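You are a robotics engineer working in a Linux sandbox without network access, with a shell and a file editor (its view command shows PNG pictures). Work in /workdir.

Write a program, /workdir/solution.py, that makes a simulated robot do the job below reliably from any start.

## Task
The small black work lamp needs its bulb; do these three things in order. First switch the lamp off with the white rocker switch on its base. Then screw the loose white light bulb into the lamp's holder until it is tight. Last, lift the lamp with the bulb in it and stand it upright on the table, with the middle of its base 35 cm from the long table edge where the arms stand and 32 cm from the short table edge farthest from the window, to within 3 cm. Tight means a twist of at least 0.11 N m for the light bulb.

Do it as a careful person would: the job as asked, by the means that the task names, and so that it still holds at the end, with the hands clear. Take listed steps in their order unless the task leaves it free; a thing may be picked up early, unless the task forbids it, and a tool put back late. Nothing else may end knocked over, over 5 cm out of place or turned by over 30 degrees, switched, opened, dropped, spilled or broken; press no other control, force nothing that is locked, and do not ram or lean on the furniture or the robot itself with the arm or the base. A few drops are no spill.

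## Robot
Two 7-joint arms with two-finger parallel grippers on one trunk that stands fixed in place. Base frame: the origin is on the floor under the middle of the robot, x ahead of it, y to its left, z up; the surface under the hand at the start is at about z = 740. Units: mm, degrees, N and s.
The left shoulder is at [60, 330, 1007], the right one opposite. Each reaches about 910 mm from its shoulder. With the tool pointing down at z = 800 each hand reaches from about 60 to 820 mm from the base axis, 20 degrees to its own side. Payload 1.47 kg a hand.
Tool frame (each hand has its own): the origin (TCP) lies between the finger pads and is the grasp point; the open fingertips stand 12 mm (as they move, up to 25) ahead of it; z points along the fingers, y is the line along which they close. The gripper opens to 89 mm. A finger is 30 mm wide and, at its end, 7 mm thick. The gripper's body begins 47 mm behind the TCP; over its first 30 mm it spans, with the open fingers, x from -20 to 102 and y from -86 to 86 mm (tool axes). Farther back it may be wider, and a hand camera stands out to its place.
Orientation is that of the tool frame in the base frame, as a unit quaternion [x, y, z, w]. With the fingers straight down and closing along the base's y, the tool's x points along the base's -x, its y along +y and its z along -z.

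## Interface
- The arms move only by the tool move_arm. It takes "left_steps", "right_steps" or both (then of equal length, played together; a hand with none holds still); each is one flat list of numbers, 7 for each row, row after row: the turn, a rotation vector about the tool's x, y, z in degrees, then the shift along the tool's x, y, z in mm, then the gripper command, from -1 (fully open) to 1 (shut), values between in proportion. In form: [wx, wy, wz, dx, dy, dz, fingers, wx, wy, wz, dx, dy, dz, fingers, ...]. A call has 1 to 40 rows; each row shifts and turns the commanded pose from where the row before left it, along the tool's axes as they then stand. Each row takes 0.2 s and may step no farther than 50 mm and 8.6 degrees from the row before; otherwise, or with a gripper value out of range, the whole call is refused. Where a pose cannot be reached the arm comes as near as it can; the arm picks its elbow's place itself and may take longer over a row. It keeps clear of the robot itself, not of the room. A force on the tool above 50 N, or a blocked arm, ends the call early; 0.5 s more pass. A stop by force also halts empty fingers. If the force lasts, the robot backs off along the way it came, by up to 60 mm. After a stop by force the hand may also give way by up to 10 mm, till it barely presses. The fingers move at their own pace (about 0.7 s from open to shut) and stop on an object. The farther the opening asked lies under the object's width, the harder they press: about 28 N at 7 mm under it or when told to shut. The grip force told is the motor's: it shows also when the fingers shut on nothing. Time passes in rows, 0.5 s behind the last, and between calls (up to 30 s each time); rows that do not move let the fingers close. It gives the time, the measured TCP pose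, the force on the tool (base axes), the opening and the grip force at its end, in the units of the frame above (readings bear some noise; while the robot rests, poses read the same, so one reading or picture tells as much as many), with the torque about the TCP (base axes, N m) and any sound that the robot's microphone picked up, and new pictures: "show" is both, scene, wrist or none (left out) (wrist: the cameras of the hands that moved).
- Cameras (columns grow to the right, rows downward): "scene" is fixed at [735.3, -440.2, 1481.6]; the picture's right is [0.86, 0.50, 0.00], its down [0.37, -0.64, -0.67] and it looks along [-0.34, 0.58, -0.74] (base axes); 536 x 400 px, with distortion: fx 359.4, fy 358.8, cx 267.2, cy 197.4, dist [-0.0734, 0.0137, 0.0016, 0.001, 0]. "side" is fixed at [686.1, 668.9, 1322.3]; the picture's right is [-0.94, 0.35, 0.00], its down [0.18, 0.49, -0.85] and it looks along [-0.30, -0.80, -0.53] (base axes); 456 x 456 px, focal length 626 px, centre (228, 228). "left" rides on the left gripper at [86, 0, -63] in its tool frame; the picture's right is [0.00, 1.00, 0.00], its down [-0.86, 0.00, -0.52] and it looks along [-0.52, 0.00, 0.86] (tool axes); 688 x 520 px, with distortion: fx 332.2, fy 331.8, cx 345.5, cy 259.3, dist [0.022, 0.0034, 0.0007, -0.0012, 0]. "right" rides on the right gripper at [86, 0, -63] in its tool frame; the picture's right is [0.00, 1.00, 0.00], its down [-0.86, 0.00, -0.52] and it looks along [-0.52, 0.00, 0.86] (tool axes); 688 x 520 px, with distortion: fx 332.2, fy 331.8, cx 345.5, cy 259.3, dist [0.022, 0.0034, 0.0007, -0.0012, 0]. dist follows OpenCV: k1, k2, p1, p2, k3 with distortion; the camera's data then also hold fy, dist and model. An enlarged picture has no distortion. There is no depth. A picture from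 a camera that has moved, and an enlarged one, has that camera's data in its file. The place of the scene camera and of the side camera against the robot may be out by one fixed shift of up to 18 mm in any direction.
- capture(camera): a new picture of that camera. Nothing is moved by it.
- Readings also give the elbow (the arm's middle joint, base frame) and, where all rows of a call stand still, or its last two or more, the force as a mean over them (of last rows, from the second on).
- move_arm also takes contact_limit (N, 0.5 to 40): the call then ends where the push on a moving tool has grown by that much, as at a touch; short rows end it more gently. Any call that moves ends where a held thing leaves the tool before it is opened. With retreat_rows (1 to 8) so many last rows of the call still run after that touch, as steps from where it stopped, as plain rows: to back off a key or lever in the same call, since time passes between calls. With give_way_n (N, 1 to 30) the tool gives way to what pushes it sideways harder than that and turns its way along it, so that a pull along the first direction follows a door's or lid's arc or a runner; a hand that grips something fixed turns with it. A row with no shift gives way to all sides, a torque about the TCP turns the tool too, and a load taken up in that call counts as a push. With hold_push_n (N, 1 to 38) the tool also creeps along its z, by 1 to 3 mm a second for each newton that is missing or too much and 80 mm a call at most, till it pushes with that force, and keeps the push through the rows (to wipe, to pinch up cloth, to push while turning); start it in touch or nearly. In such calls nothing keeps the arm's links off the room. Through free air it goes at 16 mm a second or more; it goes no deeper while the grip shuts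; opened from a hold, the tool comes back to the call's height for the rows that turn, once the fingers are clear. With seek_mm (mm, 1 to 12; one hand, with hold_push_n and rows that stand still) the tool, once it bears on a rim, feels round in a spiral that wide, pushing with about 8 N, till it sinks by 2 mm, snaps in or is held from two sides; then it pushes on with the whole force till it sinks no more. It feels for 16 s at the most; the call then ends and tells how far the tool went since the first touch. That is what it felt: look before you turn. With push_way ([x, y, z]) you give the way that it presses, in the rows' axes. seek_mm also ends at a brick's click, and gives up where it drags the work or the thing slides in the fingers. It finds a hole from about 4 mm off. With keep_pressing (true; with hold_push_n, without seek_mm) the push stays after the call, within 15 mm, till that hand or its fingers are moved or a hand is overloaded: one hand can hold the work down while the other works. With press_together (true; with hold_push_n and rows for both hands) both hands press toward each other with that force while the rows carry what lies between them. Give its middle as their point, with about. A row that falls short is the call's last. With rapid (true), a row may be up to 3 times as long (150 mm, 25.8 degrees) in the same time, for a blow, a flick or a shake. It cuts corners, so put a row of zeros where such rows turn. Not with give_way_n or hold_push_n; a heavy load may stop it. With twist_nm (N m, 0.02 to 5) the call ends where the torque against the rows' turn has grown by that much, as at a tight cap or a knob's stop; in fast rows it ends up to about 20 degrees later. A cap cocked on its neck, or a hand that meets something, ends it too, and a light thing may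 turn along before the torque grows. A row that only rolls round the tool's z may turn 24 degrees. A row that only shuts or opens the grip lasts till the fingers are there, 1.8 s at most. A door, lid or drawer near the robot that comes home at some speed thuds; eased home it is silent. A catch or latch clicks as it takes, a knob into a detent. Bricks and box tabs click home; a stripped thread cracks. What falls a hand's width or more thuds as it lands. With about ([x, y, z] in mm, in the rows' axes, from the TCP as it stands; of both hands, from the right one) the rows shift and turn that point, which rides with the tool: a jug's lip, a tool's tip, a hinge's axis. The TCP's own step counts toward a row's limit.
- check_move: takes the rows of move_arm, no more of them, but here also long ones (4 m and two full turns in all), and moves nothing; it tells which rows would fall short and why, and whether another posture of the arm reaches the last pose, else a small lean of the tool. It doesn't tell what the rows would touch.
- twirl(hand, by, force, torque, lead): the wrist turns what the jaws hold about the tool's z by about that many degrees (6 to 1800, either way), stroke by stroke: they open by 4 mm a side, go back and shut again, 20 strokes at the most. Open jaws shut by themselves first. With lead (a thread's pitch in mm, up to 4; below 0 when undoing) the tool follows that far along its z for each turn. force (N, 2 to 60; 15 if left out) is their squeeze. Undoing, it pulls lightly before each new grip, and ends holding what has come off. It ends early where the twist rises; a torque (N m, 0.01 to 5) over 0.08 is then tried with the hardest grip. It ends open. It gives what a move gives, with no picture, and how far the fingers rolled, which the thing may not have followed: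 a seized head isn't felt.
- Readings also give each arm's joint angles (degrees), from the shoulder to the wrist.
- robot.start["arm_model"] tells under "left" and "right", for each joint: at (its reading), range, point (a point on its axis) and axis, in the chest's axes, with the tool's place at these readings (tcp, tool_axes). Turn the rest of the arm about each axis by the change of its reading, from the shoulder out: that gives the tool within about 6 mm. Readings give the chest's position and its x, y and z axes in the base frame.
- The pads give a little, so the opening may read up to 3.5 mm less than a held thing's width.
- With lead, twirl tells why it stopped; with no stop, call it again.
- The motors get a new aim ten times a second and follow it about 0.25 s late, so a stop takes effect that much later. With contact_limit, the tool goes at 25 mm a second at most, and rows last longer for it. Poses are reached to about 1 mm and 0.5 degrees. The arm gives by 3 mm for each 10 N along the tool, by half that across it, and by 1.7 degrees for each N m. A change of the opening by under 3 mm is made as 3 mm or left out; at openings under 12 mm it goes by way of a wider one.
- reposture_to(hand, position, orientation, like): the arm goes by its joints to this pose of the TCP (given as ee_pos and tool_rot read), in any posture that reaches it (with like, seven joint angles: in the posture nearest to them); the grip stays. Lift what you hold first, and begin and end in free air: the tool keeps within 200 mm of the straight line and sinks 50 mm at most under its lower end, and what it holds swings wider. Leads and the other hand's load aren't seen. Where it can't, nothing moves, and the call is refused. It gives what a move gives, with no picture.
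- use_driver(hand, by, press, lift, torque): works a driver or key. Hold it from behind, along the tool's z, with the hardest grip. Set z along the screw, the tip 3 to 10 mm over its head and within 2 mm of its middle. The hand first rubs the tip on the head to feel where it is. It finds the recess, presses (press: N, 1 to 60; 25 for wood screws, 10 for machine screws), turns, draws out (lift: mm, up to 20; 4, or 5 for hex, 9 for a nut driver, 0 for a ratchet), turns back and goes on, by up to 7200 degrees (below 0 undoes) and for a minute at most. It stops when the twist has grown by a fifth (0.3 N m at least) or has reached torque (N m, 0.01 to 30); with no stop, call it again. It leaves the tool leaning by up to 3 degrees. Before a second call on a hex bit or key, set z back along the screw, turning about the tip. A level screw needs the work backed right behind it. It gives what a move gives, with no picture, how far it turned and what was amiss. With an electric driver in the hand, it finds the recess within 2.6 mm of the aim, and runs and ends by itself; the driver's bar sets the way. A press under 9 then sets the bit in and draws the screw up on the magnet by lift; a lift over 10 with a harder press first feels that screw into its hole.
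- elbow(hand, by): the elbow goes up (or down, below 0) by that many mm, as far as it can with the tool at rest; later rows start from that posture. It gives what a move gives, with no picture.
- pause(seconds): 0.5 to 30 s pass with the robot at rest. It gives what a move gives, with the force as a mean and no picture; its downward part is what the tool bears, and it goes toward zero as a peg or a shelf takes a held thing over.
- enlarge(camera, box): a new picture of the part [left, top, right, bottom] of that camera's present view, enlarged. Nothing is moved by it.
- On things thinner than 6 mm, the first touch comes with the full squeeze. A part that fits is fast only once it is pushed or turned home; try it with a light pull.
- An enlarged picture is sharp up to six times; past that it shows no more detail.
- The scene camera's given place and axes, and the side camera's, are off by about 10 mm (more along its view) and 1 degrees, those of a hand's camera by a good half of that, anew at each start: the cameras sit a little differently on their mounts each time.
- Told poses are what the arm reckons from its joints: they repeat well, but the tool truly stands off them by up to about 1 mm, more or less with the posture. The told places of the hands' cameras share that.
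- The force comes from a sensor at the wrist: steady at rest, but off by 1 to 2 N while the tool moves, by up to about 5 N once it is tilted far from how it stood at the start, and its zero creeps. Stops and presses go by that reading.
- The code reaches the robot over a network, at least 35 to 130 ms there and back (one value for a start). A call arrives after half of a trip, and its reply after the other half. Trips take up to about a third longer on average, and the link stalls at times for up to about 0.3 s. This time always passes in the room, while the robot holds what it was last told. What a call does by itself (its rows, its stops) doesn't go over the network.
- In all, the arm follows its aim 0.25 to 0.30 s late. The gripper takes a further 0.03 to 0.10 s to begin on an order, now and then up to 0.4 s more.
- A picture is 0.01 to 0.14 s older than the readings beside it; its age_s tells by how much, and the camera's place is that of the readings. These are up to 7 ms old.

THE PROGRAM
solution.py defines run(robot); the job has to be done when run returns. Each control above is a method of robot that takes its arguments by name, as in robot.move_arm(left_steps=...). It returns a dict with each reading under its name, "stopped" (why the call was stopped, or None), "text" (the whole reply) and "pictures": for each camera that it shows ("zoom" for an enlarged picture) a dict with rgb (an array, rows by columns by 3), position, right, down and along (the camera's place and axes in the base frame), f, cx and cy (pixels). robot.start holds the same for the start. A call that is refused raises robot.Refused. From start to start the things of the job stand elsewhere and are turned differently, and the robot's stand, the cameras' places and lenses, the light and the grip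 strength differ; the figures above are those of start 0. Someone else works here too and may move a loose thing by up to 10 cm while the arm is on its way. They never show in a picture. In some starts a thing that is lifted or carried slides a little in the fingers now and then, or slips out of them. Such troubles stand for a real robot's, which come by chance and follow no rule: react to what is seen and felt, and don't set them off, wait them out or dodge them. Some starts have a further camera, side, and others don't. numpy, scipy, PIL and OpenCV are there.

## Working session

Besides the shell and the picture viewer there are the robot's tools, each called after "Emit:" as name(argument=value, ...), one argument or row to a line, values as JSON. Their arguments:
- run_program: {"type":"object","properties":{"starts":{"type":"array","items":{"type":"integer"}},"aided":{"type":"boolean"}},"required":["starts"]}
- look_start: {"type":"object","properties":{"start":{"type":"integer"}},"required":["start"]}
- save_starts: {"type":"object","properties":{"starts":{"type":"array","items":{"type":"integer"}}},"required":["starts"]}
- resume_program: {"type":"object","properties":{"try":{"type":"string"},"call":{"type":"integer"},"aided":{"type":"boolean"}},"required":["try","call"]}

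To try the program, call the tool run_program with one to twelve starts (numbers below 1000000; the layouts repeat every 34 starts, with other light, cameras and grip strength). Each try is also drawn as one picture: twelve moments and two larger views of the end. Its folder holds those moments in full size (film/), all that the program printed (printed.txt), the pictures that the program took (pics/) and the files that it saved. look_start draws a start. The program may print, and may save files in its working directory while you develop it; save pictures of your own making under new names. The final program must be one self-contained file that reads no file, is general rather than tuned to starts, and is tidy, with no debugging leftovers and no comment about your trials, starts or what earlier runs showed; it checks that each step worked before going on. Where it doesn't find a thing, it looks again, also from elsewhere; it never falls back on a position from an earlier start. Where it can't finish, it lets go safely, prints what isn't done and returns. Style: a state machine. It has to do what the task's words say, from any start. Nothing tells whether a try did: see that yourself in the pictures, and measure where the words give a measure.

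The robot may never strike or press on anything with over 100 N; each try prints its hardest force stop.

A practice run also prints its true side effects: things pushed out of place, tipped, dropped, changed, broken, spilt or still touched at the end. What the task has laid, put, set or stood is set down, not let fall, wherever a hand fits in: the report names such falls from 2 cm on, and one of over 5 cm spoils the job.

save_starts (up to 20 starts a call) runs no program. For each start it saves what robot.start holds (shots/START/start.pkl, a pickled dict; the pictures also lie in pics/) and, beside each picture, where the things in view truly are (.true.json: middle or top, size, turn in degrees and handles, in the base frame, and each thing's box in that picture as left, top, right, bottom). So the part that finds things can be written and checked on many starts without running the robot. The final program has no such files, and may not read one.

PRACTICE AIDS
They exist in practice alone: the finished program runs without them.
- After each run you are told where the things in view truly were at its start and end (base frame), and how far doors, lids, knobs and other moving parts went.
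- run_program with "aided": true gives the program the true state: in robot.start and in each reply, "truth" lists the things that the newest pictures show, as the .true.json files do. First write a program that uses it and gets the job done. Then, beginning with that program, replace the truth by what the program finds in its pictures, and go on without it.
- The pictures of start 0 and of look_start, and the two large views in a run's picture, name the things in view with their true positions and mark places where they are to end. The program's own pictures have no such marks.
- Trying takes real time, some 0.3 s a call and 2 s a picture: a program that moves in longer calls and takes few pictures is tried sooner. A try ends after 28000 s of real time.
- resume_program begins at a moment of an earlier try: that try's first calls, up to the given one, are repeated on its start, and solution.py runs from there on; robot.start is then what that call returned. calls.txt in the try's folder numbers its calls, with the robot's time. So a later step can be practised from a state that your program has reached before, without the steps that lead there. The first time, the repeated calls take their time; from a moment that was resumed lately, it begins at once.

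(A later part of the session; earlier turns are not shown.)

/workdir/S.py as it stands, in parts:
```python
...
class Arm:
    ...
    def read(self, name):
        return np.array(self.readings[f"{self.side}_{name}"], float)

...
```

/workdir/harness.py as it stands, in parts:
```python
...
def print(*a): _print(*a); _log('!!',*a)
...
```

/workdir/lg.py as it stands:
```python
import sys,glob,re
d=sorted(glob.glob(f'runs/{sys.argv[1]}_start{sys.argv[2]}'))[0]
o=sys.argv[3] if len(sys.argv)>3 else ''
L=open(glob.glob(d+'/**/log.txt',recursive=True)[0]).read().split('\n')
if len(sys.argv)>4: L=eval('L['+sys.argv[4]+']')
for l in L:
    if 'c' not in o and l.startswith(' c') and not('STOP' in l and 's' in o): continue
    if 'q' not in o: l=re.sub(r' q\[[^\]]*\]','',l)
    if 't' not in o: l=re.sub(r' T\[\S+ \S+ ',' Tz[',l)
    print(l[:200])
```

Emit:
run_program(
  starts=[339262,544184,635169,694710,278552,175670,632937,716238],
  aided=true,
)

```text
start 339262: the program ran to its end; ended at 432 s after 270 calls; force stops 0; side effects: none; picture: runs/033_start339262/film.png
truly, at the start (base frame, mm): lamp switch middle [640.0, -1.0, 758.0], turned to 10.0 degrees (shut -10.0, open 10.0); work lamp middle [663.0, 7.0, 790.0], turned -77.0 degrees; table corner top [630.0, -120.0, 740.0], turned -90.0 degrees; lamp plug middle [630.0, 184.0, 806.0], turned 0.0 degrees; lamp cord middle [580.0, 116.0, 746.0]; light bulb middle [600.0, -100.0, 792.0], turned -90.0 degrees; memory stick middle [627.0, -190.0, 744.0], turned -10.0 degrees; memory stick middle [627.0, -251.0, 744.0], turned 8.0 degrees; memory stick middle [635.0, -221.0, 744.0], turned -1.0 degrees; bit case lid middle [749.0, 186.0, 759.0], turned to -0.0 degrees (shut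 0.0, open 150.0); fan speed button middle [817.0, -114.0, 1073.0], slid to -0.0 (shut 0.0, open 2.0); reset button middle [822.0, -137.0, 1074.0], slid to -0.0 (shut 0.0, open 2.0); bit case middle [748.0, 186.0, 748.0], turned -50.0 degrees; power button middle [821.0, -83.0, 1073.0], slid to -0.0 (shut 0.0, open 2.0); tester switch middle [662.0, -405.0, 771.0], turned to -10.0 degrees (shut -10.0, open 10.0)
truly, at the end (base frame, mm): lamp switch middle [604.0, -87.0, 758.0], turned to -10.0 degrees (shut -10.0, open 10.0); work lamp middle [629.0, -85.0, 790.0], turned -89.0 degrees; table corner top [630.0, -120.0, 740.0], turned -90.0 degrees; speed dial middle [664.0, -454.0, 777.0], turned to 0.0 degrees (shut 0.0, open 270.0); tester switch middle [662.0, -405.0, 771.0], turned to -10.0 degrees (shut -10.0, open 10.0); processor middle [600.0, -565.0, 746.0], turned -82.0 degrees; front spare board slot left latch middle [583.0, -660.0, 796.0], turned to 35.0 degrees (shut 0.0, open 35.0); chip tray middle [600.0, -565.0, 743.0], turned -82.0 degrees; fan tester middle [675.0, -452.0, 758.0], turned -90.0 degrees; rear spare board slot left latch middle [597.0, -665.0, 797.0], turned to 0.0 degrees (shut 0.0, open 35.0); block battery middle [675.0, -502.0, 753.0], turned -90.0 degrees; memory stick middle [627.0, -251.0, 744.0], turned 8.0 degrees; lamp plug middle [630.0, 184.0, 806.0], turned 0.0 degrees; memory module middle [597.0, -735.0, 804.0], turned -90.0 degrees; memory stick middle [635.0, -221.0, 744.0], turned -1.0 degrees; light bulb middle [629.0, -85.0, 868.0], turned -96.0 degrees
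truly, parts that move: lamp switch turns from -10 (shut) to 10 (open) degrees: 10 at the start, -10 to 10 on the way, -10 at the end; bit case lid turns from 0 (shut) to 150 (open) degrees: -0 at the start, -0 to -0 on the way, -0 at the end; fan speed button slides from 0 (shut) to 2 (open) mm: -0 at the start, -0 to -0 on the way, -0 at the end; reset button slides from 0 (shut) to 2 (open) mm: -0 at the start, -0 to -0 on the way, -0 at the end; power button slides from 0 (shut) to 2 (open) mm: -0 at the start, -0 to -0 on the way, -0 at the end; tester switch turns from -10 (shut) to 10 (open) degrees: -10 at the start, -10 to -10 on the way, -10 at the end; front computer slot left latch turns from 0 (shut) to 35 (open) degrees: 0 at the start, 0 to 0 on the way, 0 at the end; front radiator rotor turns from 0 (shut) to 360 (open) degrees: -0 at the start, -0 to -0 on the way, -0 at the end
The job is done.

start 544184: the program ran to its end; ended at 414 s after 283 calls; force stops 0; side effects: none; picture: runs/033_start544184/film.png
truly, at the start (base frame, mm): lamp switch middle [564.0, 131.0, 758.0], turned to 10.0 degrees (shut -10.0, open 10.0); work lamp middle [571.0, 107.0, 790.0], turned -168.0 degrees; table corner top [530.0, -20.0, 740.0], turned -90.0 degrees; light bulb middle [500.0, 0.0, 792.0], turned -90.0 degrees; memory stick middle [527.0, -151.0, 744.0], turned 8.0 degrees; memory stick middle [535.0, -120.0, 744.0], turned -1.0 degrees; memory stick middle [527.0, -90.0, 744.0], turned -10.0 degrees; reset button middle [722.0, -37.0, 1074.0], slid to -0.0 (shut 0.0, open 2.0); fan speed button middle [717.0, -13.0, 1073.0], slid to -0.0 (shut 0.0, open 2.0); lamp plug middle [530.0, 284.0, 806.0], turned 0.0 degrees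; tester switch middle [562.0, -305.0, 771.0], turned to -10.0 degrees (shut -10.0, open 10.0); power button middle [721.0, 17.0, 1073.0], slid to -0.0 (shut 0.0, open 2.0); speed dial middle [564.0, -354.0, 777.0], turned to 0.0 degrees (shut 0.0, open 270.0); fan tester middle [575.0, -352.0, 758.0], turned -90.0 degrees; lamp cord middle [541.0, 195.0, 746.0]; block battery middle [575.0, -401.0, 753.0], turned -90.0 degrees
truly, at the end (base frame, mm): lamp switch middle [511.0, 32.0, 758.0], turned to -10.0 degrees (shut -10.0, open 10.0); work lamp middle [529.0, 15.0, 790.0], turned -136.0 degrees; table corner top [530.0, -20.0, 740.0], turned -90.0 degrees; front spare board slot left latch middle [483.0, -560.0, 796.0], turned to 35.0 degrees (shut 0.0, open 35.0); rear spare board slot left latch middle [497.0, -565.0, 797.0], turned to 0.0 degrees (shut 0.0, open 35.0); lamp plug middle [530.0, 284.0, 806.0], turned 0.0 degrees; speed dial middle [564.0, -354.0, 777.0], turned to 0.0 degrees (shut 0.0, open 270.0); processor middle [500.0, -465.0, 746.0], turned -82.0 degrees; coin cell clip middle [563.0, -581.0, 793.0], turned to 0.0 degrees (shut 0.0, open 35.0); chip tray middle [500.0, -465.0, 743.0], turned -82.0 degrees; memory module middle [497.0, -635.0, 804.0], turned -90.0 degrees; coin cell middle [575.0, -581.0, 790.0], turned -90.0 degrees; block battery middle [575.0, -401.0, 753.0], turned -90.0 degrees; tester switch middle [562.0, -305.0, 771.0], turned to -10.0 degrees (shut -10.0, open 10.0); fan tester middle [575.0, -352.0, 758.0], turned -90.0 degrees; socket plate middle [550.0, -635.0, 792.0], turned to -0.0 degrees (shut 0.0, open 110.0)
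truly, parts that move: lamp switch turns from -10 (shut) to 10 (open) degrees: 10 at the start, -10 to 10 on the way, -10 at the end; reset button slides from 0 (shut) to 2 (open) mm: -0 at the start, -0 to -0 on the way, -0 at the end; fan speed button slides from 0 (shut) to 2 (open) mm: -0 at the start, -0 to -0 on the way, -0 at the end; tester switch turns from -10 (shut) to 10 (open) degrees: -10 at the start, -10 to -10 on the way, -10 at the end; power button slides from 0 (shut) to 2 (open) mm: -0 at the start, -0 to -0 on the way, -0 at the end; speed dial turns from 0 (shut) to 270 (open) degrees: 0 at the start, 0 to 0 on the way, 0 at the end; front radiator rotor turns from 0 (shut) to 360 (open) degrees: -0 at the start, -0 to -0 on the way, -0 at the end; bit case lid turns from 0 (shut) to 150 (open) degrees: -0 at the start, -0 to -0 on the way, -0 at the end
The job is done.

start 635169: the program ran to its end; ended at 437 s after 252 calls; force stops 0; side effects: none; picture: runs/033_start635169/film.png
truly, at the start (base frame, mm): lamp switch middle [592.0, -40.0, 758.0], turned to 10.0 degrees (shut -10.0, open 10.0); work lamp middle [595.0, -15.0, 790.0], turned -11.0 degrees; table corner top [630.0, -120.0, 740.0], turned -90.0 degrees; lamp plug middle [630.0, 184.0, 806.0], turned 0.0 degrees; lamp cord middle [559.0, 77.0, 747.0]; light bulb middle [600.0, -100.0, 792.0], turned -90.0 degrees; memory stick middle [627.0, -190.0, 744.0], turned -10.0 degrees; memory stick middle [627.0, -251.0, 744.0], turned 8.0 degrees; memory stick middle [635.0, -221.0, 744.0], turned -1.0 degrees; fan speed button middle [817.0, -114.0, 1073.0], slid to -0.0 (shut 0.0, open 2.0); reset button middle [822.0, -137.0, 1074.0], slid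 to -0.0 (shut 0.0, open 2.0); power button middle [821.0, -83.0, 1073.0], slid to -0.0 (shut 0.0, open 2.0); bit case lid middle [749.0, 186.0, 759.0], turned to -0.0 degrees (shut 0.0, open 150.0); bit case middle [748.0, 186.0, 748.0], turned -50.0 degrees; tester switch middle [662.0, -405.0, 771.0], turned to -10.0 degrees (shut -10.0, open 10.0)
truly, at the end (base frame, mm): lamp switch middle [604.0, -89.0, 758.0], turned to -10.0 degrees (shut -10.0, open 10.0); work lamp middle [628.0, -86.0, 790.0], turned -88.0 degrees; table corner top [630.0, -120.0, 740.0], turned -90.0 degrees; speed dial middle [664.0, -454.0, 777.0], turned to 0.0 degrees (shut 0.0, open 270.0); tester switch middle [662.0, -405.0, 771.0], turned to -10.0 degrees (shut -10.0, open 10.0); processor middle [600.0, -565.0, 746.0], turned -82.0 degrees; front spare board slot left latch middle [583.0, -660.0, 796.0], turned to 35.0 degrees (shut 0.0, open 35.0); chip tray middle [600.0, -565.0, 743.0], turned -82.0 degrees; fan tester middle [675.0, -452.0, 758.0], turned -90.0 degrees; rear spare board slot left latch middle [597.0, -665.0, 797.0], turned to 0.0 degrees (shut 0.0, open 35.0); block battery middle [675.0, -502.0, 753.0], turned -90.0 degrees; lamp plug middle [630.0, 184.0, 806.0], turned 0.0 degrees; memory stick middle [627.0, -251.0, 744.0], turned 8.0 degrees; memory stick middle [635.0, -221.0, 744.0], turned -1.0 degrees; light bulb middle [628.0, -86.0, 868.0], turned -166.0 degrees; memory stick middle [627.0, -190.0, 744.0], turned -10.0 degrees
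truly, parts that move: lamp switch turns from -10 (shut) to 10 (open) degrees: 10 at the start, -10 to 10 on the way, -10 at the end; fan speed button slides from 0 (shut) to 2 (open) mm: -0 at the start, -0 to -0 on the way, -0 at the end; reset button slides from 0 (shut) to 2 (open) mm: -0 at the start, -0 to -0 on the way, -0 at the end; power button slides from 0 (shut) to 2 (open) mm: -0 at the start, -0 to -0 on the way, -0 at the end; bit case lid turns from 0 (shut) to 150 (open) degrees: -0 at the start, -0 to -0 on the way, -0 at the end; tester switch turns from -10 (shut) to 10 (open) degrees: -10 at the start, -10 to -10 on the way, -10 at the end; front radiator screw turns from 720 (shut) to 0 (open) degrees: 720 at the start, 720 to 720 on the way, 720 at the end; speed dial turns from 0 (shut) to 270 (open) degrees: 0 at the start, 0 to 0 on the way, 0 at the end
The job is done.

start 694710: the program ran to its end; ended at 451 s after 295 calls; force stops 0; side effects: none; picture: runs/033_start694710/film.png
truly, at the start (base frame, mm): lamp switch middle [627.0, 24.0, 758.0], turned to 10.0 degrees (shut -10.0, open 10.0); work lamp middle [638.0, 2.0, 790.0], turned -159.0 degrees; table corner top [580.0, -120.0, 740.0], turned -90.0 degrees; lamp plug middle [580.0, 184.0, 806.0], turned 0.0 degrees; light bulb middle [550.0, -100.0, 792.0], turned -90.0 degrees; fan speed button middle [767.0, -114.0, 1073.0], slid to -0.0 (shut 0.0, open 2.0); reset button middle [772.0, -137.0, 1074.0], slid to -0.0 (shut 0.0, open 2.0); power button middle [771.0, -83.0, 1073.0], slid to -0.0 (shut 0.0, open 2.0); lamp cord middle [596.0, 94.0, 746.0]; memory stick middle [577.0, -190.0, 744.0], turned -10.0 degrees; memory stick middle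 [585.0, -221.0, 744.0], turned -1.0 degrees; memory stick middle [577.0, -251.0, 744.0], turned 8.0 degrees; bit case lid middle [699.0, 186.0, 759.0], turned to -0.0 degrees (shut 0.0, open 150.0); bit case middle [698.0, 186.0, 748.0], turned -50.0 degrees; tester switch middle [612.0, -405.0, 771.0], turned to -10.0 degrees (shut -10.0, open 10.0)
truly, at the end (base frame, mm): lamp switch middle [558.0, -70.0, 758.0], turned to -10.0 degrees (shut -10.0, open 10.0); work lamp middle [576.0, -86.0, 790.0], turned -136.0 degrees; table corner top [580.0, -120.0, 740.0], turned -90.0 degrees; speed dial middle [614.0, -454.0, 777.0], turned to 0.0 degrees (shut 0.0, open 270.0); tester switch middle [612.0, -405.0, 771.0], turned to -10.0 degrees (shut -10.0, open 10.0); fan tester middle [625.0, -452.0, 758.0], turned -90.0 degrees; processor middle [550.0, -565.0, 746.0], turned -82.0 degrees; block battery middle [625.0, -502.0, 753.0], turned -90.0 degrees; chip tray middle [550.0, -565.0, 743.0], turned -82.0 degrees; front spare board slot left latch middle [533.0, -660.0, 796.0], turned to 35.0 degrees (shut 0.0, open 35.0); rear spare board slot left latch middle [547.0, -665.0, 797.0], turned to 0.0 degrees (shut 0.0, open 35.0); lamp plug middle [580.0, 184.0, 806.0], turned 0.0 degrees; memory stick middle [577.0, -251.0, 744.0], turned 8.0 degrees; coin cell clip middle [613.0, -681.0, 793.0], turned to 0.0 degrees (shut 0.0, open 35.0); coin cell middle [625.0, -681.0, 790.0], turned -90.0 degrees; memory module middle [547.0, -735.0, 804.0], turned -90.0 degrees
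truly, parts that move: lamp switch turns from -10 (shut) to 10 (open) degrees: 10 at the start, -10 to 10 on the way, -10 at the end; fan speed button slides from 0 (shut) to 2 (open) mm: -0 at the start, -0 to -0 on the way, -0 at the end; reset button slides from 0 (shut) to 2 (open) mm: -0 at the start, -0 to -0 on the way, -0 at the end; power button slides from 0 (shut) to 2 (open) mm: -0 at the start, -0 to -0 on the way, -0 at the end; bit case lid turns from 0 (shut) to 150 (open) degrees: -0 at the start, -0 to -0 on the way, -0 at the end; tester switch turns from -10 (shut) to 10 (open) degrees: -10 at the start, -10 to -10 on the way, -10 at the end; front computer slot left latch turns from 0 (shut) to 35 (open) degrees: 0 at the start, 0 to 0 on the way, 0 at the end; front radiator rotor turns from 0 (shut) to 360 (open) degrees: -0 at the start, -0 to -0 on the way, -0 at the end
The job is done.

start 278552: the program ran to its end; ended at 441 s after 278 calls; force stops 0; side effects: none; picture: runs/033_start278552/film.png
truly, at the start (base frame, mm): lamp switch middle [550.0, 104.0, 758.0], turned to 10.0 degrees (shut -10.0, open 10.0); work lamp middle [574.0, 97.0, 790.0], turned -111.0 degrees; table corner top [630.0, -70.0, 740.0], turned -90.0 degrees; light bulb middle [600.0, -50.0, 792.0], turned -90.0 degrees; lamp plug middle [630.0, 234.0, 806.0], turned 0.0 degrees; lamp cord middle [566.0, 216.0, 747.0]; memory stick middle [627.0, -140.0, 744.0], turned -10.0 degrees; fan speed button middle [817.0, -64.0, 1073.0], slid to -0.0 (shut 0.0, open 2.0); reset button middle [822.0, -87.0, 1074.0], slid to -0.0 (shut 0.0, open 2.0)
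truly, at the end (base frame, mm): lamp switch middle [605.0, -28.0, 758.0], turned to -10.0 degrees (shut -10.0, open 10.0); work lamp middle [629.0, -37.0, 790.0], turned -115.0 degrees; table corner top [630.0, -70.0, 740.0], turned -90.0 degrees; front spare board slot left latch middle [583.0, -610.0, 796.0], turned to 35.0 degrees (shut 0.0, open 35.0); rear spare board slot left latch middle [597.0, -615.0, 797.0], turned to 0.0 degrees (shut 0.0, open 35.0); speed dial middle [664.0, -404.0, 777.0], turned to 0.0 degrees (shut 0.0, open 270.0); processor middle [600.0, -515.0, 746.0], turned -82.0 degrees; chip tray middle [600.0, -515.0, 743.0], turned -82.0 degrees; tester switch middle [662.0, -355.0, 771.0], turned to -10.0 degrees (shut -10.0, open 10.0); block battery middle [675.0, -452.0, 753.0], turned -90.0 degrees; lamp plug middle [630.0, 234.0, 806.0], turned 0.0 degrees; fan tester middle [675.0, -402.0, 758.0], turned -90.0 degrees; memory module middle [597.0, -685.0, 804.0], turned -90.0 degrees; coin cell clip middle [663.0, -631.0, 793.0], turned to 0.0 degrees (shut 0.0, open 35.0); coin cell middle [675.0, -631.0, 790.0], turned -90.0 degrees; socket plate middle [650.0, -685.0, 792.0], turned to -0.0 degrees (shut 0.0, open 110.0)
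truly, parts that move: lamp switch turns from -10 (shut) to 10 (open) degrees: 10 at the start, -10 to 10 on the way, -10 at the end; fan speed button slides from 0 (shut) to 2 (open) mm: -0 at the start, -0 to -0 on the way, -0 at the end; reset button slides from 0 (shut) to 2 (open) mm: -0 at the start, -0 to -0 on the way, -0 at the end; power button slides from 0 (shut) to 2 (open) mm: -0 at the start, -0 to -0 on the way, -0 at the end; bit case lid turns from 0 (shut) to 150 (open) degrees: -0 at the start, -0 to -0 on the way, -0 at the end; tester switch turns from -10 (shut) to 10 (open) degrees: -10 at the start, -10 to -10 on the way, -10 at the end; speed dial turns from 0 (shut) to 270 (open) degrees: 0 at the start, 0 to 0 on the way, 0 at the end; case fan rotor turns from 0 (shut) to 360 (open) degrees: -0 at the start, -0 to -0 on the way, -0 at the end
The job is done.

start 175670: the program ran to its end; ended at 572 s after 386 calls; force stops 0; side effects: none; picture: runs/033_start175670/film.png
truly, at the start (base frame, mm): lamp switch middle [713.0, -68.0, 758.0], turned to 10.0 degrees (shut -10.0, open 10.0); work lamp middle [706.0, -44.0, 790.0], turned 12.0 degrees; table corner top [630.0, -120.0, 740.0], turned -90.0 degrees; light bulb middle [600.0, -100.0, 792.0], turned -90.0 degrees; lamp plug middle [630.0, 184.0, 806.0], turned 0.0 degrees; memory stick middle [627.0, -190.0, 744.0], turned -10.0 degrees; fan speed button middle [817.0, -114.0, 1073.0], slid to -0.0 (shut 0.0, open 2.0); reset button middle [822.0, -137.0, 1074.0], slid to -0.0 (shut 0.0, open 2.0); memory stick middle [627.0, -251.0, 744.0], turned 8.0 degrees; memory stick middle [635.0, -221.0, 744.0], turned -1.0 degrees; lamp cord middle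 [624.0, 40.0, 747.0]; power button middle [821.0, -83.0, 1073.0], slid to -0.0 (shut 0.0, open 2.0)
truly, at the end (base frame, mm): lamp switch middle [608.0, -104.0, 758.0], turned to -10.0 degrees (shut -10.0, open 10.0); work lamp middle [629.0, -91.0, 790.0], turned -63.0 degrees; table corner top [630.0, -120.0, 740.0], turned -90.0 degrees; speed dial middle [664.0, -454.0, 777.0], turned to 0.0 degrees (shut 0.0, open 270.0); tester switch middle [662.0, -405.0, 771.0], turned to -10.0 degrees (shut -10.0, open 10.0); processor middle [600.0, -565.0, 746.0], turned -82.0 degrees; front spare board slot left latch middle [583.0, -660.0, 796.0], turned to 35.0 degrees (shut 0.0, open 35.0); chip tray middle [600.0, -565.0, 743.0], turned -82.0 degrees; fan tester middle [675.0, -452.0, 758.0], turned -90.0 degrees; rear spare board slot left latch middle [597.0, -665.0, 797.0], turned to 0.0 degrees (shut 0.0, open 35.0); block battery middle [675.0, -502.0, 753.0], turned -90.0 degrees; lamp plug middle [630.0, 184.0, 806.0], turned 0.0 degrees; memory stick middle [627.0, -251.0, 744.0], turned 8.0 degrees; memory module middle [597.0, -735.0, 804.0], turned -90.0 degrees; memory stick middle [635.0, -221.0, 744.0], turned -1.0 degrees; light bulb middle [629.0, -91.0, 868.0], turned -154.0 degrees
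truly, parts that move: lamp switch turns from -10 (shut) to 10 (open) degrees: 10 at the start, -10 to 10 on the way, -10 at the end; fan speed button slides from 0 (shut) to 2 (open) mm: -0 at the start, -0 to -0 on the way, -0 at the end; reset button slides from 0 (shut) to 2 (open) mm: -0 at the start, -0 to -0 on the way, -0 at the end; power button slides from 0 (shut) to 2 (open) mm: -0 at the start, -0 to -0 on the way, -0 at the end; bit case lid turns from 0 (shut) to 150 (open) degrees: -0 at the start, -0 to -0 on the way, -0 at the end; tester switch turns from -10 (shut) to 10 (open) degrees: -10 at the start, -10 to -10 on the way, -10 at the end; front computer slot left latch turns from 0 (shut) to 35 (open) degrees: 0 at the start, 0 to 0 on the way, 0 at the end; speed dial turns from 0 (shut) to 270 (open) degrees: 0 at the start, 0 to 0 on the way, 0 at the end
The job is done.

start 632937: the program ran to its end; ended at 475 s after 292 calls; force stops 0; side effects: none; picture: runs/033_start632937/film.png
truly, at the start (base frame, mm): lamp switch middle [539.0, 155.0, 758.0], turned to 10.0 degrees (shut -10.0, open 10.0); work lamp middle [544.0, 131.0, 790.0], turned -173.0 degrees; table corner top [530.0, -70.0, 740.0], turned -90.0 degrees; light bulb middle [500.0, -50.0, 792.0], turned -90.0 degrees; fan speed button middle [717.0, -64.0, 1073.0], slid to -0.0 (shut 0.0, open 2.0); reset button middle [722.0, -87.0, 1074.0], slid to -0.0 (shut 0.0, open 2.0); power button middle [721.0, -33.0, 1073.0], slid to -0.0 (shut 0.0, open 2.0); memory stick middle [527.0, -140.0, 744.0], turned -10.0 degrees; memory stick middle [535.0, -171.0, 744.0], turned -1.0 degrees; memory stick middle [527.0, -201.0, 744.0], turned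 8.0 degrees; lamp plug middle [530.0, 234.0, 806.0], turned 0.0 degrees; tester switch middle [562.0, -355.0, 771.0], turned to -10.0 degrees (shut -10.0, open 10.0); lamp cord middle [520.0, 181.0, 746.0]; speed dial middle [564.0, -404.0, 777.0], turned to 0.0 degrees (shut 0.0, open 270.0); fan tester middle [575.0, -402.0, 758.0], turned -90.0 degrees
truly, at the end (base frame, mm): lamp switch middle [510.0, -19.0, 758.0], turned to -10.0 degrees (shut -10.0, open 10.0); work lamp middle [528.0, -36.0, 790.0], turned -137.0 degrees; table corner top [530.0, -70.0, 740.0], turned -90.0 degrees; speed dial middle [564.0, -404.0, 777.0], turned to 0.0 degrees (shut 0.0, open 270.0); tester switch middle [562.0, -355.0, 771.0], turned to -10.0 degrees (shut -10.0, open 10.0); front spare board slot left latch middle [483.0, -610.0, 796.0], turned to 35.0 degrees (shut 0.0, open 35.0); rear spare board slot left latch middle [497.0, -615.0, 797.0], turned to 0.0 degrees (shut 0.0, open 35.0); processor middle [500.0, -515.0, 746.0], turned -82.0 degrees; block battery middle [575.0, -452.0, 753.0], turned -90.0 degrees; chip tray middle [500.0, -515.0, 743.0], turned -82.0 degrees; fan tester middle [575.0, -402.0, 758.0], turned -90.0 degrees; lamp plug middle [530.0, 234.0, 806.0], turned 0.0 degrees; coin cell clip middle [563.0, -631.0, 793.0], turned to 0.0 degrees (shut 0.0, open 35.0); coin cell middle [575.0, -631.0, 790.0], turned -90.0 degrees; memory module middle [497.0, -685.0, 804.0], turned -90.0 degrees; socket plate middle [550.0, -685.0, 792.0], turned to -0.0 degrees (shut 0.0, open 110.0)
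truly, parts that move: lamp switch turns from -10 (shut) to 10 (open) degrees: 10 at the start, -10 to 10 on the way, -10 at the end; fan speed button slides from 0 (shut) to 2 (open) mm: -0 at the start, -0 to -0 on the way, -0 at the end; reset button slides from 0 (shut) to 2 (open) mm: -0 at the start, -0 to -0 on the way, -0 at the end; power button slides from 0 (shut) to 2 (open) mm: -0 at the start, -0 to -0 on the way, -0 at the end; tester switch turns from -10 (shut) to 10 (open) degrees: -10 at the start, -10 to -10 on the way, -10 at the end; speed dial turns from 0 (shut) to 270 (open) degrees: 0 at the start, 0 to 0 on the way, 0 at the end; bit case lid turns from 0 (shut) to 150 (open) degrees: -0 at the start, -0 to -0 on the way, -0 at the end; socket plate turns from 0 (shut) to 110 (open) degrees: -0 at the start, -0 to -0 on the way, -0 at the end
The job is done.

start 716238: the program ran to its end; ended at 528 s after 367 calls; force stops 0; side effects: none; picture: runs/033_start716238/film.png
truly, at the start (base frame, mm): lamp switch middle [676.0, -97.0, 758.0], turned to 10.0 degrees (shut -10.0, open 10.0); work lamp middle [698.0, -87.0, 790.0], turned -71.0 degrees; table corner top [630.0, -120.0, 740.0], turned -90.0 degrees; lamp plug middle [630.0, 184.0, 806.0], turned 0.0 degrees; light bulb middle [600.0, -100.0, 792.0], turned -90.0 degrees; lamp cord middle [609.0, 61.0, 746.0]; power button middle [821.0, -83.0, 1073.0], slid to -0.0 (shut 0.0, open 2.0); fan speed button middle [817.0, -113.0, 1073.0], slid to -0.0 (shut 0.0, open 2.0); bit case lid middle [748.0, 186.0, 759.0], turned to -0.0 degrees (shut 0.0, open 150.0); reset button middle [822.0, -137.0, 1074.0], slid to -0.0 (shut 0.0, open 2.0); bit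 case middle [748.0, 186.0, 748.0], turned -50.0 degrees; memory stick middle [627.0, -190.0, 744.0], turned -10.0 degrees
truly, at the end (base frame, mm): lamp switch middle [606.0, -88.0, 758.0], turned to -10.0 degrees (shut -10.0, open 10.0); work lamp middle [631.0, -85.0, 790.0], turned -87.0 degrees; table corner top [630.0, -120.0, 740.0], turned -90.0 degrees; speed dial middle [664.0, -454.0, 777.0], turned to 0.0 degrees (shut 0.0, open 270.0); tester switch middle [662.0, -405.0, 771.0], turned to -10.0 degrees (shut -10.0, open 10.0); processor middle [600.0, -565.0, 746.0], turned -82.0 degrees; front spare board slot left latch middle [583.0, -660.0, 796.0], turned to 35.0 degrees (shut 0.0, open 35.0); chip tray middle [600.0, -565.0, 743.0], turned -82.0 degrees; fan tester middle [675.0, -452.0, 758.0], turned -90.0 degrees; rear spare board slot left latch middle [597.0, -665.0, 797.0], turned to 0.0 degrees (shut 0.0, open 35.0); block battery middle [675.0, -501.0, 753.0], turned -90.0 degrees; lamp plug middle [630.0, 184.0, 806.0], turned 0.0 degrees; memory stick middle [627.0, -251.0, 744.0], turned 8.0 degrees; coin cell clip middle [663.0, -681.0, 793.0], turned to 0.0 degrees (shut 0.0, open 35.0); memory module middle [597.0, -735.0, 804.0], turned -90.0 degrees; coin cell middle [675.0, -681.0, 790.0], turned -90.0 degrees
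truly, parts that move: lamp switch turns from -10 (shut) to 10 (open) degrees: 10 at the start, -10 to 10 on the way, -10 at the end; power button slides from 0 (shut) to 2 (open) mm: -0 at the start, -0 to -0 on the way, -0 at the end; fan speed button slides from 0 (shut) to 2 (open) mm: -0 at the start, -0 to -0 on the way, -0 at the end; bit case lid turns from 0 (shut) to 150 (open) degrees: -0 at the start, -0 to -0 on the way, -0 at the end; reset button slides from 0 (shut) to 2 (open) mm: -0 at the start, -0 to -0 on the way, -0 at the end; tester switch turns from -10 (shut) to 10 (open) degrees: -10 at the start, -10 to -10 on the way, -10 at the end; front radiator rotor turns from 0 (shut) to 360 (open) degrees: -0 at the start, -0 to -0 on the way, -0 at the end; case fan rotor turns from 0 (shut) to 360 (open) degrees: -0 at the start, -0 to -0 on the way, -0 at the end
The job is done.
```

```bash
cd /workdir; python dg.py 033; cat > rs.py <<'E'
import glob,re,sys,numpy as np
R=[]
for d in sorted(glob.glob(f'runs/{sys.argv[1]}*')):
    try: L=open(d+'/log.txt').read().split('\n')
    except: continue
    st=None;prev=None
    for l in L:
        if l.startswith('=='): st=l.split()[1]; prev=None
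        m=re.match(r' c\d+ move_ (\w) n(\d+) .*?t(\d+) \[([^\]]*)\] F\[([^\]]*)\].* w([\d.]+) q\[([^\]]*)\]',l)
        if m and st=='screw_bulb':
            p=np.array(m[4].split(),float);w=float(m[6])
            if prev and w>65 and prev[1]>65 and int(m[2])>5: R.append((round(float(np.linalg.norm(p-prev[0])),1),(p-prev[0]).round(1).tolist(),d[5:]))
            prev=(p,w)
R.sort(reverse=True)
print(len(R),np.percentile([r[0] for r in R],[50,90,95,99]),R[:3])
E
python rs.py 033; python lg.py 033 175670 cs > /tmp/l.txt; n=$(grep -n "== inspect_lamp" /tmp/l.txt | head -1 | cut -d: -f1); sed -n "$((n-24)),$((n))p" /tmp/l.txt | grep -v -E "fit " | cut -c1-120; grep -E "goal|TRUTH work" /tmp/l.txt | sed -n '1,2p;$p'; tail -12 /tmp/l.txt | cut -c1-120
```

```text
033 175670(L26) str18/722 rel710.0 H153.9 walk5/-13.0 tilt1 unw -125 car4 rock -0.97 0.36 0.40 0.32 like .71 .17 .93 .75 low finB0.4 lifL0.69 F12
033 278552(L24) str5/684 rel682.0 H154.6 walk4/-5.0 tilt1 unw -2 car4 rock -1.44 0.31 0.27 0.27 like .82 .37 .95 .79 low finB0.17 lifL0.47 F22
      !! no way out left
033 339262(L10) str12/713 rel715.0 H153.7 walk0/0.0 tilt0 unw -34 car3 rock -1.02 0.35 0.30 0.26 like .92 .26 .95 .80 low finB0.31 carL0.7 F10
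033 544184(L14) str12/723 rel713.0 H153.6 walk6/-12.0 tilt1 unw 56 car4 rock -1.09 0.33 0.39 0.29 like .91 .26 .99 .64 low finB0.2 griB0.69 F12
033 632937(L27) str12/718 rel715.0 H153.6 walk9/-3.0 tilt1 unw 61 car5 rock -0.79 0.32 0.30 0.22 like .87 .28 .99 .73 low finB0.19 carL0.71 F10
033 635169(L15) str8/725 rel716.0 H153.9 walk5/-6.0 tilt0 unw -102 car4 rock -0.49 0.42 0.42 0.28 like .87 .29 .96 .80 low finB0.31 carL0.7 F12
      !! awkward left [30 57 20 42 -29 98 -36]
033 694710(L22) str12/729 rel715.0 H154.0 walk10/-17.0 tilt1 unw 47 car4 rock -1.45 0.39 0.39 0.26 like .89 .20 .98 .76 low finB0.36 lifL0.73 F15
033 716238(L28) str18/717 rel715.0 H154.0 walk2/-3.0 tilt0 unw -41 car2 rock -1.17 0.39 0.39 0.34 like .65 .23 .94 .89 low finB0.32 carL0.69 F10
72 [1.9   4.07  5.58  6.487] [(6.7, [-4.4, -4.8, 1.7], '033_start278552'), (6.4, [1.6, -5.7, 2.4], '033_start278552'), (6.3, [-0.5, -6.0, 1.7], '033_start278552')]
  TRUTH work lamp [708.0, -47.0, 790.0] yaw 1.0 tilt 0
  TRUTH light bulb [708.0, -47.0, 868.0] yaw -85.0 tilt 0
 c332 move_ r n3 t465 [706.5 -46.2 892.2] F[-0.1 0.4 4.4] Tz[0.020] w53.6 
 c333 move_ r n2 t466 [706.6 -46.2 892.2] F[-2.1 -0.4 6.9] Tz[0.020] w53.6 
 c334 move_ r n1 t467 [706.5 -46.2 892.2] F[0.2 0.4 7.4] Tz[0.000] w53.6 
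 c335 move_ r n2 t468 [706.7 -46.3 892.2] F[0.3 -0.5 7.3] Tz[0.130] w53.6 
 c336 move_ r n2 t469 [706.7 -46.3 892.2] F[-0.5 -1.1 9.8] Tz[0.130] w53.6 
 c337 move_ r n2 t470 [706.8 -46.1 892.6] F[-1.8 -1.4 10.0] Tz[0.170] w53.6 
  TRUTH light bulb [708.0, -47.0, 868.0] yaw -89.0 tilt 0
 c338 move_ r n1 t470 [706.8 -46.1 892.6] F[-2.4 -0.5 11.2] Tz[0.120] w53.6 
 c339 move_ r n1 t471 [706.7 -46.2 892.6] F[1.3 0.1 10.2] Tz[0.110] w53.6 
 c340 move_ r n1 t472 [706.7 -46.2 892.5] F[0.6 -0.2 11.5] Tz[0.100] w53.6 
 c341 move_ r n2 t473 [707.4 -46.9 892.2] F[1.0 -0.5 11.7] Tz[0.180] w53.6 
 c342 move_ r n3 t474 [707.4 -47.0 892.2] F[-0.6 -0.5 8.6] Tz[0.130] w53.6 
 c343 move_ r n3 t476 [707.0 -47.1 892.3] F[1.6 -0.7 4.6] Tz[0.110] w53.6 
 c344 move_ r n2 t477 [706.7 -47.5 892.1] F[1.6 -0.2 2.8] Tz[0.080] w53.6 
  TRUTH work lamp [709.0, -48.0, 791.0] yaw -1.0 tilt 0
 c345 move_ r n1 t478 [706.9 -47.3 892.1] F[1.7 -0.8 2.6] Tz[0.060] w53.6 
 c346 move_ r n1 t478 [706.4 -46.4 892.6] F[1.3 -1.2 0.6] Tz[0.040] w53.6 
 c347 move_ r n1 t479 [706.4 -46.2 893.1] F[-0.4 -0.5 0.4] Tz[0.020] w72.0 
  height 152.7
  screwed 722
== inspect_lamp cpu54 mem334
  TRUTH work lamp [706.0, -44.0, 790.0] yaw 12.0 tilt 0
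  goal [630.1 -85.7 740.0] unwind -125
  TRUTH work lamp [629.0, -91.0, 790.0] yaw -63.0 tilt 0
 c381 move_ r n6 t559 [567.6 -243.9 954.3] F[0.0 -0.2 -0.3] Tz[-0.010] w88.8 
 c382 move_ r n24 conta=12.00 t565 [617.7 -145.9 908.3] F[0.2 -0.1 -0.4] Tz[0.000] w88.8 
  option right lean9 side255 cam255 None gaps [89 36 154] cpu62
  fit LAMP [629.4 -91.2 739.5] ax[-0.0 -0.0] sup0.81/180 pic 53
  fit BULB [629.2 -91.6 893.4] ax[-0.3 -1.1] sup0.91/77 pic 53
  height 153.9
  rocker [207.00 0.32]
== finish cpu63 mem335
 c385 move_ r n8 t569 [458.1 -198.5 1048.7] F[0.2 -0.1 -0.7] Tz[0.000] w88.8 
 c386 move_ r n9 t572 [465.5 -437.7 1050.8] F[-0.2 0.3 -0.4] Tz[-0.020] w88.8 
!! The job is done.
```

```bash
cd /workdir && python lg.py 033 278552 cst > /tmp/l.txt; n=$(grep -n "== reach_bulb" /tmp/l.txt | head -1 | cut -d: -f1); m=$(grep -n "== inspect_lamp" /tmp/l.txt | head -1 | cut -d: -f1); sed -n "$((n-8)),$((n+12))p" /tmp/l.txt | cut -c1-140; grep -E "screwed|height" /tmp/l.txt | tr '\n' ' '; echo; sed -n "$((m-75)),$((m))p" /tmp/l.txt | grep -v -E "fit " | cut -c1-140
```

```text
  fit BULB [575.4 97.7 925.0] ax[0.3 0.1] sup0.94/115 pic 25
  fit LAMP [575.2 96.7 739.8] ax[-0.1 0.3] sup0.79/177 pic 25
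 c73 move_ r n17 conta=6.00 t151 [575.5 97.3 900.9] F[-0.3 -0.1 0.1] T[-0.070 -0.110 -0.040] w53.6 STOP stopped in row 17 (right hand): the 
  TRUTH light bulb [575.0, 97.0, 875.0] yaw -90.0 tilt 0
 c74 move_ r n1 t152 [575.6 97.4 900.9] F[0.0 0.0 0.0] T[0.040 0.000 -0.010] w71.6 
  fit LAMP [575.5 95.8 740.4] ax[-0.2 0.2] sup0.85/177 pic 26
  fit BULB [575.3 96.5 900.4] ax[0.2 0.3] sup0.90/92 pic 26
  height 160.0
== reach_bulb cpu37 mem341
 c76 move_ r n10 t159 [383.6 -63.1 1049.0] F[-0.2 -0.1 -0.3] T[0.060 -0.030 -0.030] w71.6 
 c77 move_ r n13 t163 [466.7 -436.9 1049.6] F[0.0 0.1 -0.1] T[-0.040 0.030 -0.020] w71.6 
 c78 move_ l n2 t164 [465.5 438.7 1049.4] F[-0.6 0.1 0.0] T[-0.020 -0.100 -0.010] w88.7 
 c79 repos l n0 t167 [443.5 157.5 1049.8] F[-1.6 -1.1 0.1] T[0.120 -0.210 -0.140] w88.7 
 c80 move_ l n4 t168 [575.6 97.0 990.7] F[-1.6 -1.0 0.8] T[0.060 -0.260 -0.110] w72.1 
 c81 move_ l n19 conta=12.00 t172 [575.6 97.1 899.0] F[-1.6 -1.0 0.0] T[0.110 -0.220 -0.120] w72.1 
  option left lean30 side290 cam290 [30 290 140] gaps [77 10 137] cpu40
== grip_bulb cpu40 mem341
  fit LAMP [573.9 97.7 740.0] ax[0.2 -0.5] sup0.90/177 pic 27
  fit BULB [573.4 99.6 899.4] ax[-0.6 2.6] sup0.86/76 pic 27
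  height 159.5
== screw_bulb cpu42 mem341
  height 160.0   height 159.5   screwed 140   height 158.1   screwed 280   height 156.8   screwed 419   height 155.3   screwed 559   height 153.9   height 153.1   screwed 684   height 154.1   height 152.5   height 154.6 
 c193 move_ l n3 t309 [577.5 97.7 896.7] F[-0.6 1.0 7.9] T[0.090 -0.080 -0.170] w53.2 
 c194 move_ l n1 t310 [577.6 97.7 896.7] F[-2.6 0.7 8.3] T[0.110 -0.090 -0.140] w53.2 
 c195 move_ l n24 twist=0.11 t315 [577.1 97.7 895.5] F[-2.4 2.7 6.8] T[-0.130 -0.110 0.020] w53.2 
  TRUTH work lamp [578.0, 97.0, 790.0] yaw -116.0 tilt 0
  TRUTH light bulb [578.0, 97.0, 870.0] yaw 89.0 tilt 0
 c196 move_ l n1 t316 [577.3 97.8 895.4] F[-3.9 2.6 9.3] T[-0.110 -0.080 0.000] w53.2 
 c197 move_ l n1 t317 [577.0 98.2 895.3] F[-1.1 1.2 7.6] T[-0.180 -0.180 0.000] w53.2 
 c198 move_ l n1 t318 [577.0 98.2 895.3] F[-2.4 0.9 7.9] T[-0.220 -0.160 0.000] w53.2 
 c199 move_ l n2 t319 [577.2 98.3 895.4] F[-2.3 1.1 7.7] T[-0.180 -0.090 -0.010] w53.2 
 c200 move_ l n2 t320 [577.3 98.2 895.4] F[-4.1 2.6 12.1] T[-0.200 -0.060 -0.010] w53.2 
 c201 move_ l n1 t321 [577.2 98.3 895.4] F[-1.5 0.6 9.2] T[-0.210 -0.120 -0.010] w53.2 
 c202 move_ l n2 t322 [577.2 98.3 895.4] F[-1.1 0.6 9.1] T[-0.240 -0.080 -0.020] w53.2 
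  TRUTH light bulb [578.0, 97.0, 870.0] yaw 84.0 tilt 0
 c203 move_ l n2 t323 [577.2 98.3 895.4] F[-1.9 1.1 11.3] T[-0.220 -0.070 -0.020] w53.2 
 c204 move_ l n2 t324 [577.3 98.5 895.4] F[-1.2 0.3 10.6] T[-0.090 -0.160 -0.020] w53.2 
 c205 move_ l n2 t325 [577.3 98.4 895.3] F[-4.7 1.7 15.4] T[-0.070 -0.090 -0.040] w53.2 
 c206 move_ l n1 t326 [577.3 98.5 895.3] F[-0.5 -0.5 12.0] T[-0.100 -0.160 -0.030] w53.2 
 c207 move_ l n1 t327 [577.4 98.4 895.3] F[-5.2 1.5 15.8] T[-0.060 -0.170 -0.020] w53.2 
 c208 move_ l n1 t327 [577.3 98.5 895.3] F[-0.2 -1.0 11.8] T[-0.080 -0.180 -0.050] w53.2 
 c209 move_ l n1 t328 [577.3 98.5 895.3] F[-2.0 -0.7 12.3] T[-0.110 -0.160 -0.030] w53.2 
 c210 move_ l n2 t329 [577.4 98.5 895.3] F[-2.5 -1.1 12.7] T[-0.150 -0.210 0.000] w53.2 
  TRUTH light bulb [578.0, 97.0, 869.0] yaw 79.0 tilt 0
 c211 move_ l n1 t330 [577.4 98.4 895.3] F[-4.7 0.8 17.2] T[-0.210 -0.150 -0.010] w53.2 
 c212 move_ l n1 t331 [577.2 98.5 895.3] F[0.6 -1.8 13.1] T[-0.140 -0.140 0.000] w53.2 
 c213 move_ l n1 t332 [577.3 98.5 895.3] F[-1.8 -0.1 14.6] T[-0.140 -0.150 -0.030] w53.2 
 c214 move_ l n2 t333 [577.4 98.5 895.2] F[-1.9 0.0 14.1] T[-0.170 -0.150 0.000] w53.2 
 c215 move_ l n1 t334 [577.4 98.5 895.2] F[-5.2 1.1 18.7] T[-0.130 -0.090 -0.020] w53.2 
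 c216 move_ l n1 t334 [577.3 98.6 895.2] F[-0.9 -0.9 15.4] T[-0.160 -0.130 -0.030] w53.2 
 c217 move_ l n2 t336 [577.4 98.6 895.2] F[-0.2 -1.0 15.1] T[-0.250 -0.120 -0.030] w53.2 
  TRUTH light bulb [578.0, 97.0, 869.0] yaw 74.0 tilt 0
 c218 move_ l n2 t336 [577.4 98.6 895.2] F[-3.1 -0.3 18.1] T[-0.220 -0.080 -0.030] w53.2 
 c219 move_ l n2 t338 [577.4 98.6 895.2] F[-1.8 -0.6 17.0] T[-0.230 -0.160 -0.040] w53.2 
 c220 move_ l n1 t338 [577.5 98.6 895.1] F[-4.2 0.1 19.9] T[-0.170 -0.080 -0.040] w53.2 
 c221 move_ l n1 t339 [577.5 98.6 895.1] F[-2.6 0.4 19.6] T[-0.200 -0.070 -0.080] w53.2 
 c222 move_ l n2 t340 [577.5 98.7 895.1] F[-2.0 0.4 19.5] T[-0.190 -0.020 -0.050] w53.2 
  TRUTH light bulb [578.0, 97.0, 869.0] yaw 69.0 tilt 0
 c223 move_ l n3 t342 [577.4 98.7 895.1] F[0.6 -1.4 13.0] T[-0.230 -0.110 -0.060] w53.2 
 c224 move_ l n3 t343 [577.5 98.8 895.1] F[0.1 -2.0 8.4] T[-0.220 -0.160 -0.070] w53.2 
 c225 move_ l n3 t344 [577.2 98.9 895.3] F[1.2 -2.2 4.8] T[-0.250 -0.160 -0.070] w53.2 
 c226 move_ l n2 t345 [577.3 99.7 895.6] F[0.5 -1.6 0.5] T[-0.290 -0.120 -0.090] w53.2 
 c227 move_ l n1 t346 [577.7 99.7 895.6] F[-0.4 -1.7 0.9] T[-0.290 -0.070 -0.080] w53.2 
 c228 move_ l n1 t347 [579.1 102.1 894.2] F[0.0 1.1 -0.5] T[-0.160 -0.040 -0.070] w71.6 
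 c229 move_ l n18 t351 [574.7 97.3 895.9] F[-1.6 -1.0 0.4] T[0.080 -0.200 -0.120] w71.6 
  screwed 559
== grip_bulb cpu44 mem341
  height 153.9
 c231 move_ l n1 t353 [579.3 97.1 893.6] F[-2.0 -1.0 0.4] T[0.090 -0.270 -0.150] w71.6 
== screw_bulb cpu45 mem341
 c232 pause l n0 t354 [579.2 97.4 893.5] F[-2.2 -1.0 0.4] T[0.090 -0.300 -0.170] w71.6 
 c233 move_ l n1 t356 [579.4 97.3 893.8] F[-4.1 -1.8 0.8] T[0.020 -0.220 -0.150] w53.6 
  TRUTH light bulb [579.0, 98.0, 870.0] yaw 69.0 tilt 0
 c234 move_ l n3 t357 [578.9 96.9 893.6] F[-4.9 -0.9 5.8] T[0.090 -0.190 -0.160] w53.6 
  TRUTH light bulb [578.0, 97.0, 869.0] yaw 69.0 tilt 0
 c235 move_ l n2 t358 [578.8 97.0 893.6] F[-3.3 -1.8 8.7] T[0.060 -0.150 -0.190] w53.6 
 c236 move_ l n24 twist=0.11 t364 [578.0 97.3 892.6] F[-3.8 1.7 6.8] T[-0.110 -0.110 -0.010] w53.6 
  TRUTH light bulb [579.0, 96.0, 868.0] yaw -51.0 tilt 0
 c237 move_ l n2 t364 [577.5 97.6 892.5] F[-3.6 1.7 8.3] T[-0.120 -0.190 -0.020] w53.6 
 c238 move_ l n1 t365 [577.4 97.6 892.5] F[-4.2 2.2 10.2] T[-0.110 -0.140 -0.020] w53.6 
 c239 move_ l n1 t366 [577.4 97.7 892.5] F[-2.7 -0.3 8.0] T[-0.120 -0.130 -0.040] w53.6 
 c240 move_ l n2 t367 [577.4 97.7 892.5] F[-1.0 -0.5 7.0] T[-0.080 -0.120 -0.010] w53.6 
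 c241 move_ l n2 t368 [577.4 97.7 892.5] F[-4.2 0.4 11.5] T[-0.050 -0.100 -0.040] w53.6 
 c242 move_ l n1 t369 [577.4 97.7 892.5] F[-4.1 0.2 11.7] T[-0.070 -0.060 -0.020] w53.6 
 c243 move_ l n1 t370 [577.4 97.7 892.5] F[-0.8 -1.2 10.2] T[-0.060 -0.100 -0.050] w53.6 
 c244 move_ l n2 t371 [577.3 97.8 892.5] F[-0.4 -1.7 8.4] T[-0.200 0.020 0.010] w53.6 
  TRUTH light bulb [579.0, 97.0, 868.0] yaw -56.0 tilt 0
 c245 move_ l n3 t372 [577.4 97.8 892.5] F[-0.3 -3.3 5.0] T[-0.180 -0.080 0.000] w53.6 
 c246 move_ l n2 t373 [577.4 98.1 892.6] F[-0.2 -2.6 0.3] T[-0.270 -0.090 -0.020] w53.6 
 c247 move_ l n1 t374 [577.4 97.8 892.5] F[-1.1 -2.1 0.9] T[-0.180 -0.070 0.010] w53.6 
 c248 move_ l n1 t375 [577.5 99.3 891.0] F[-0.3 0.4 -0.5] T[-0.060 -0.080 0.000] w72.1 
  height 153.1
  screwed 684
== inspect_lamp cpu46 mem341
```

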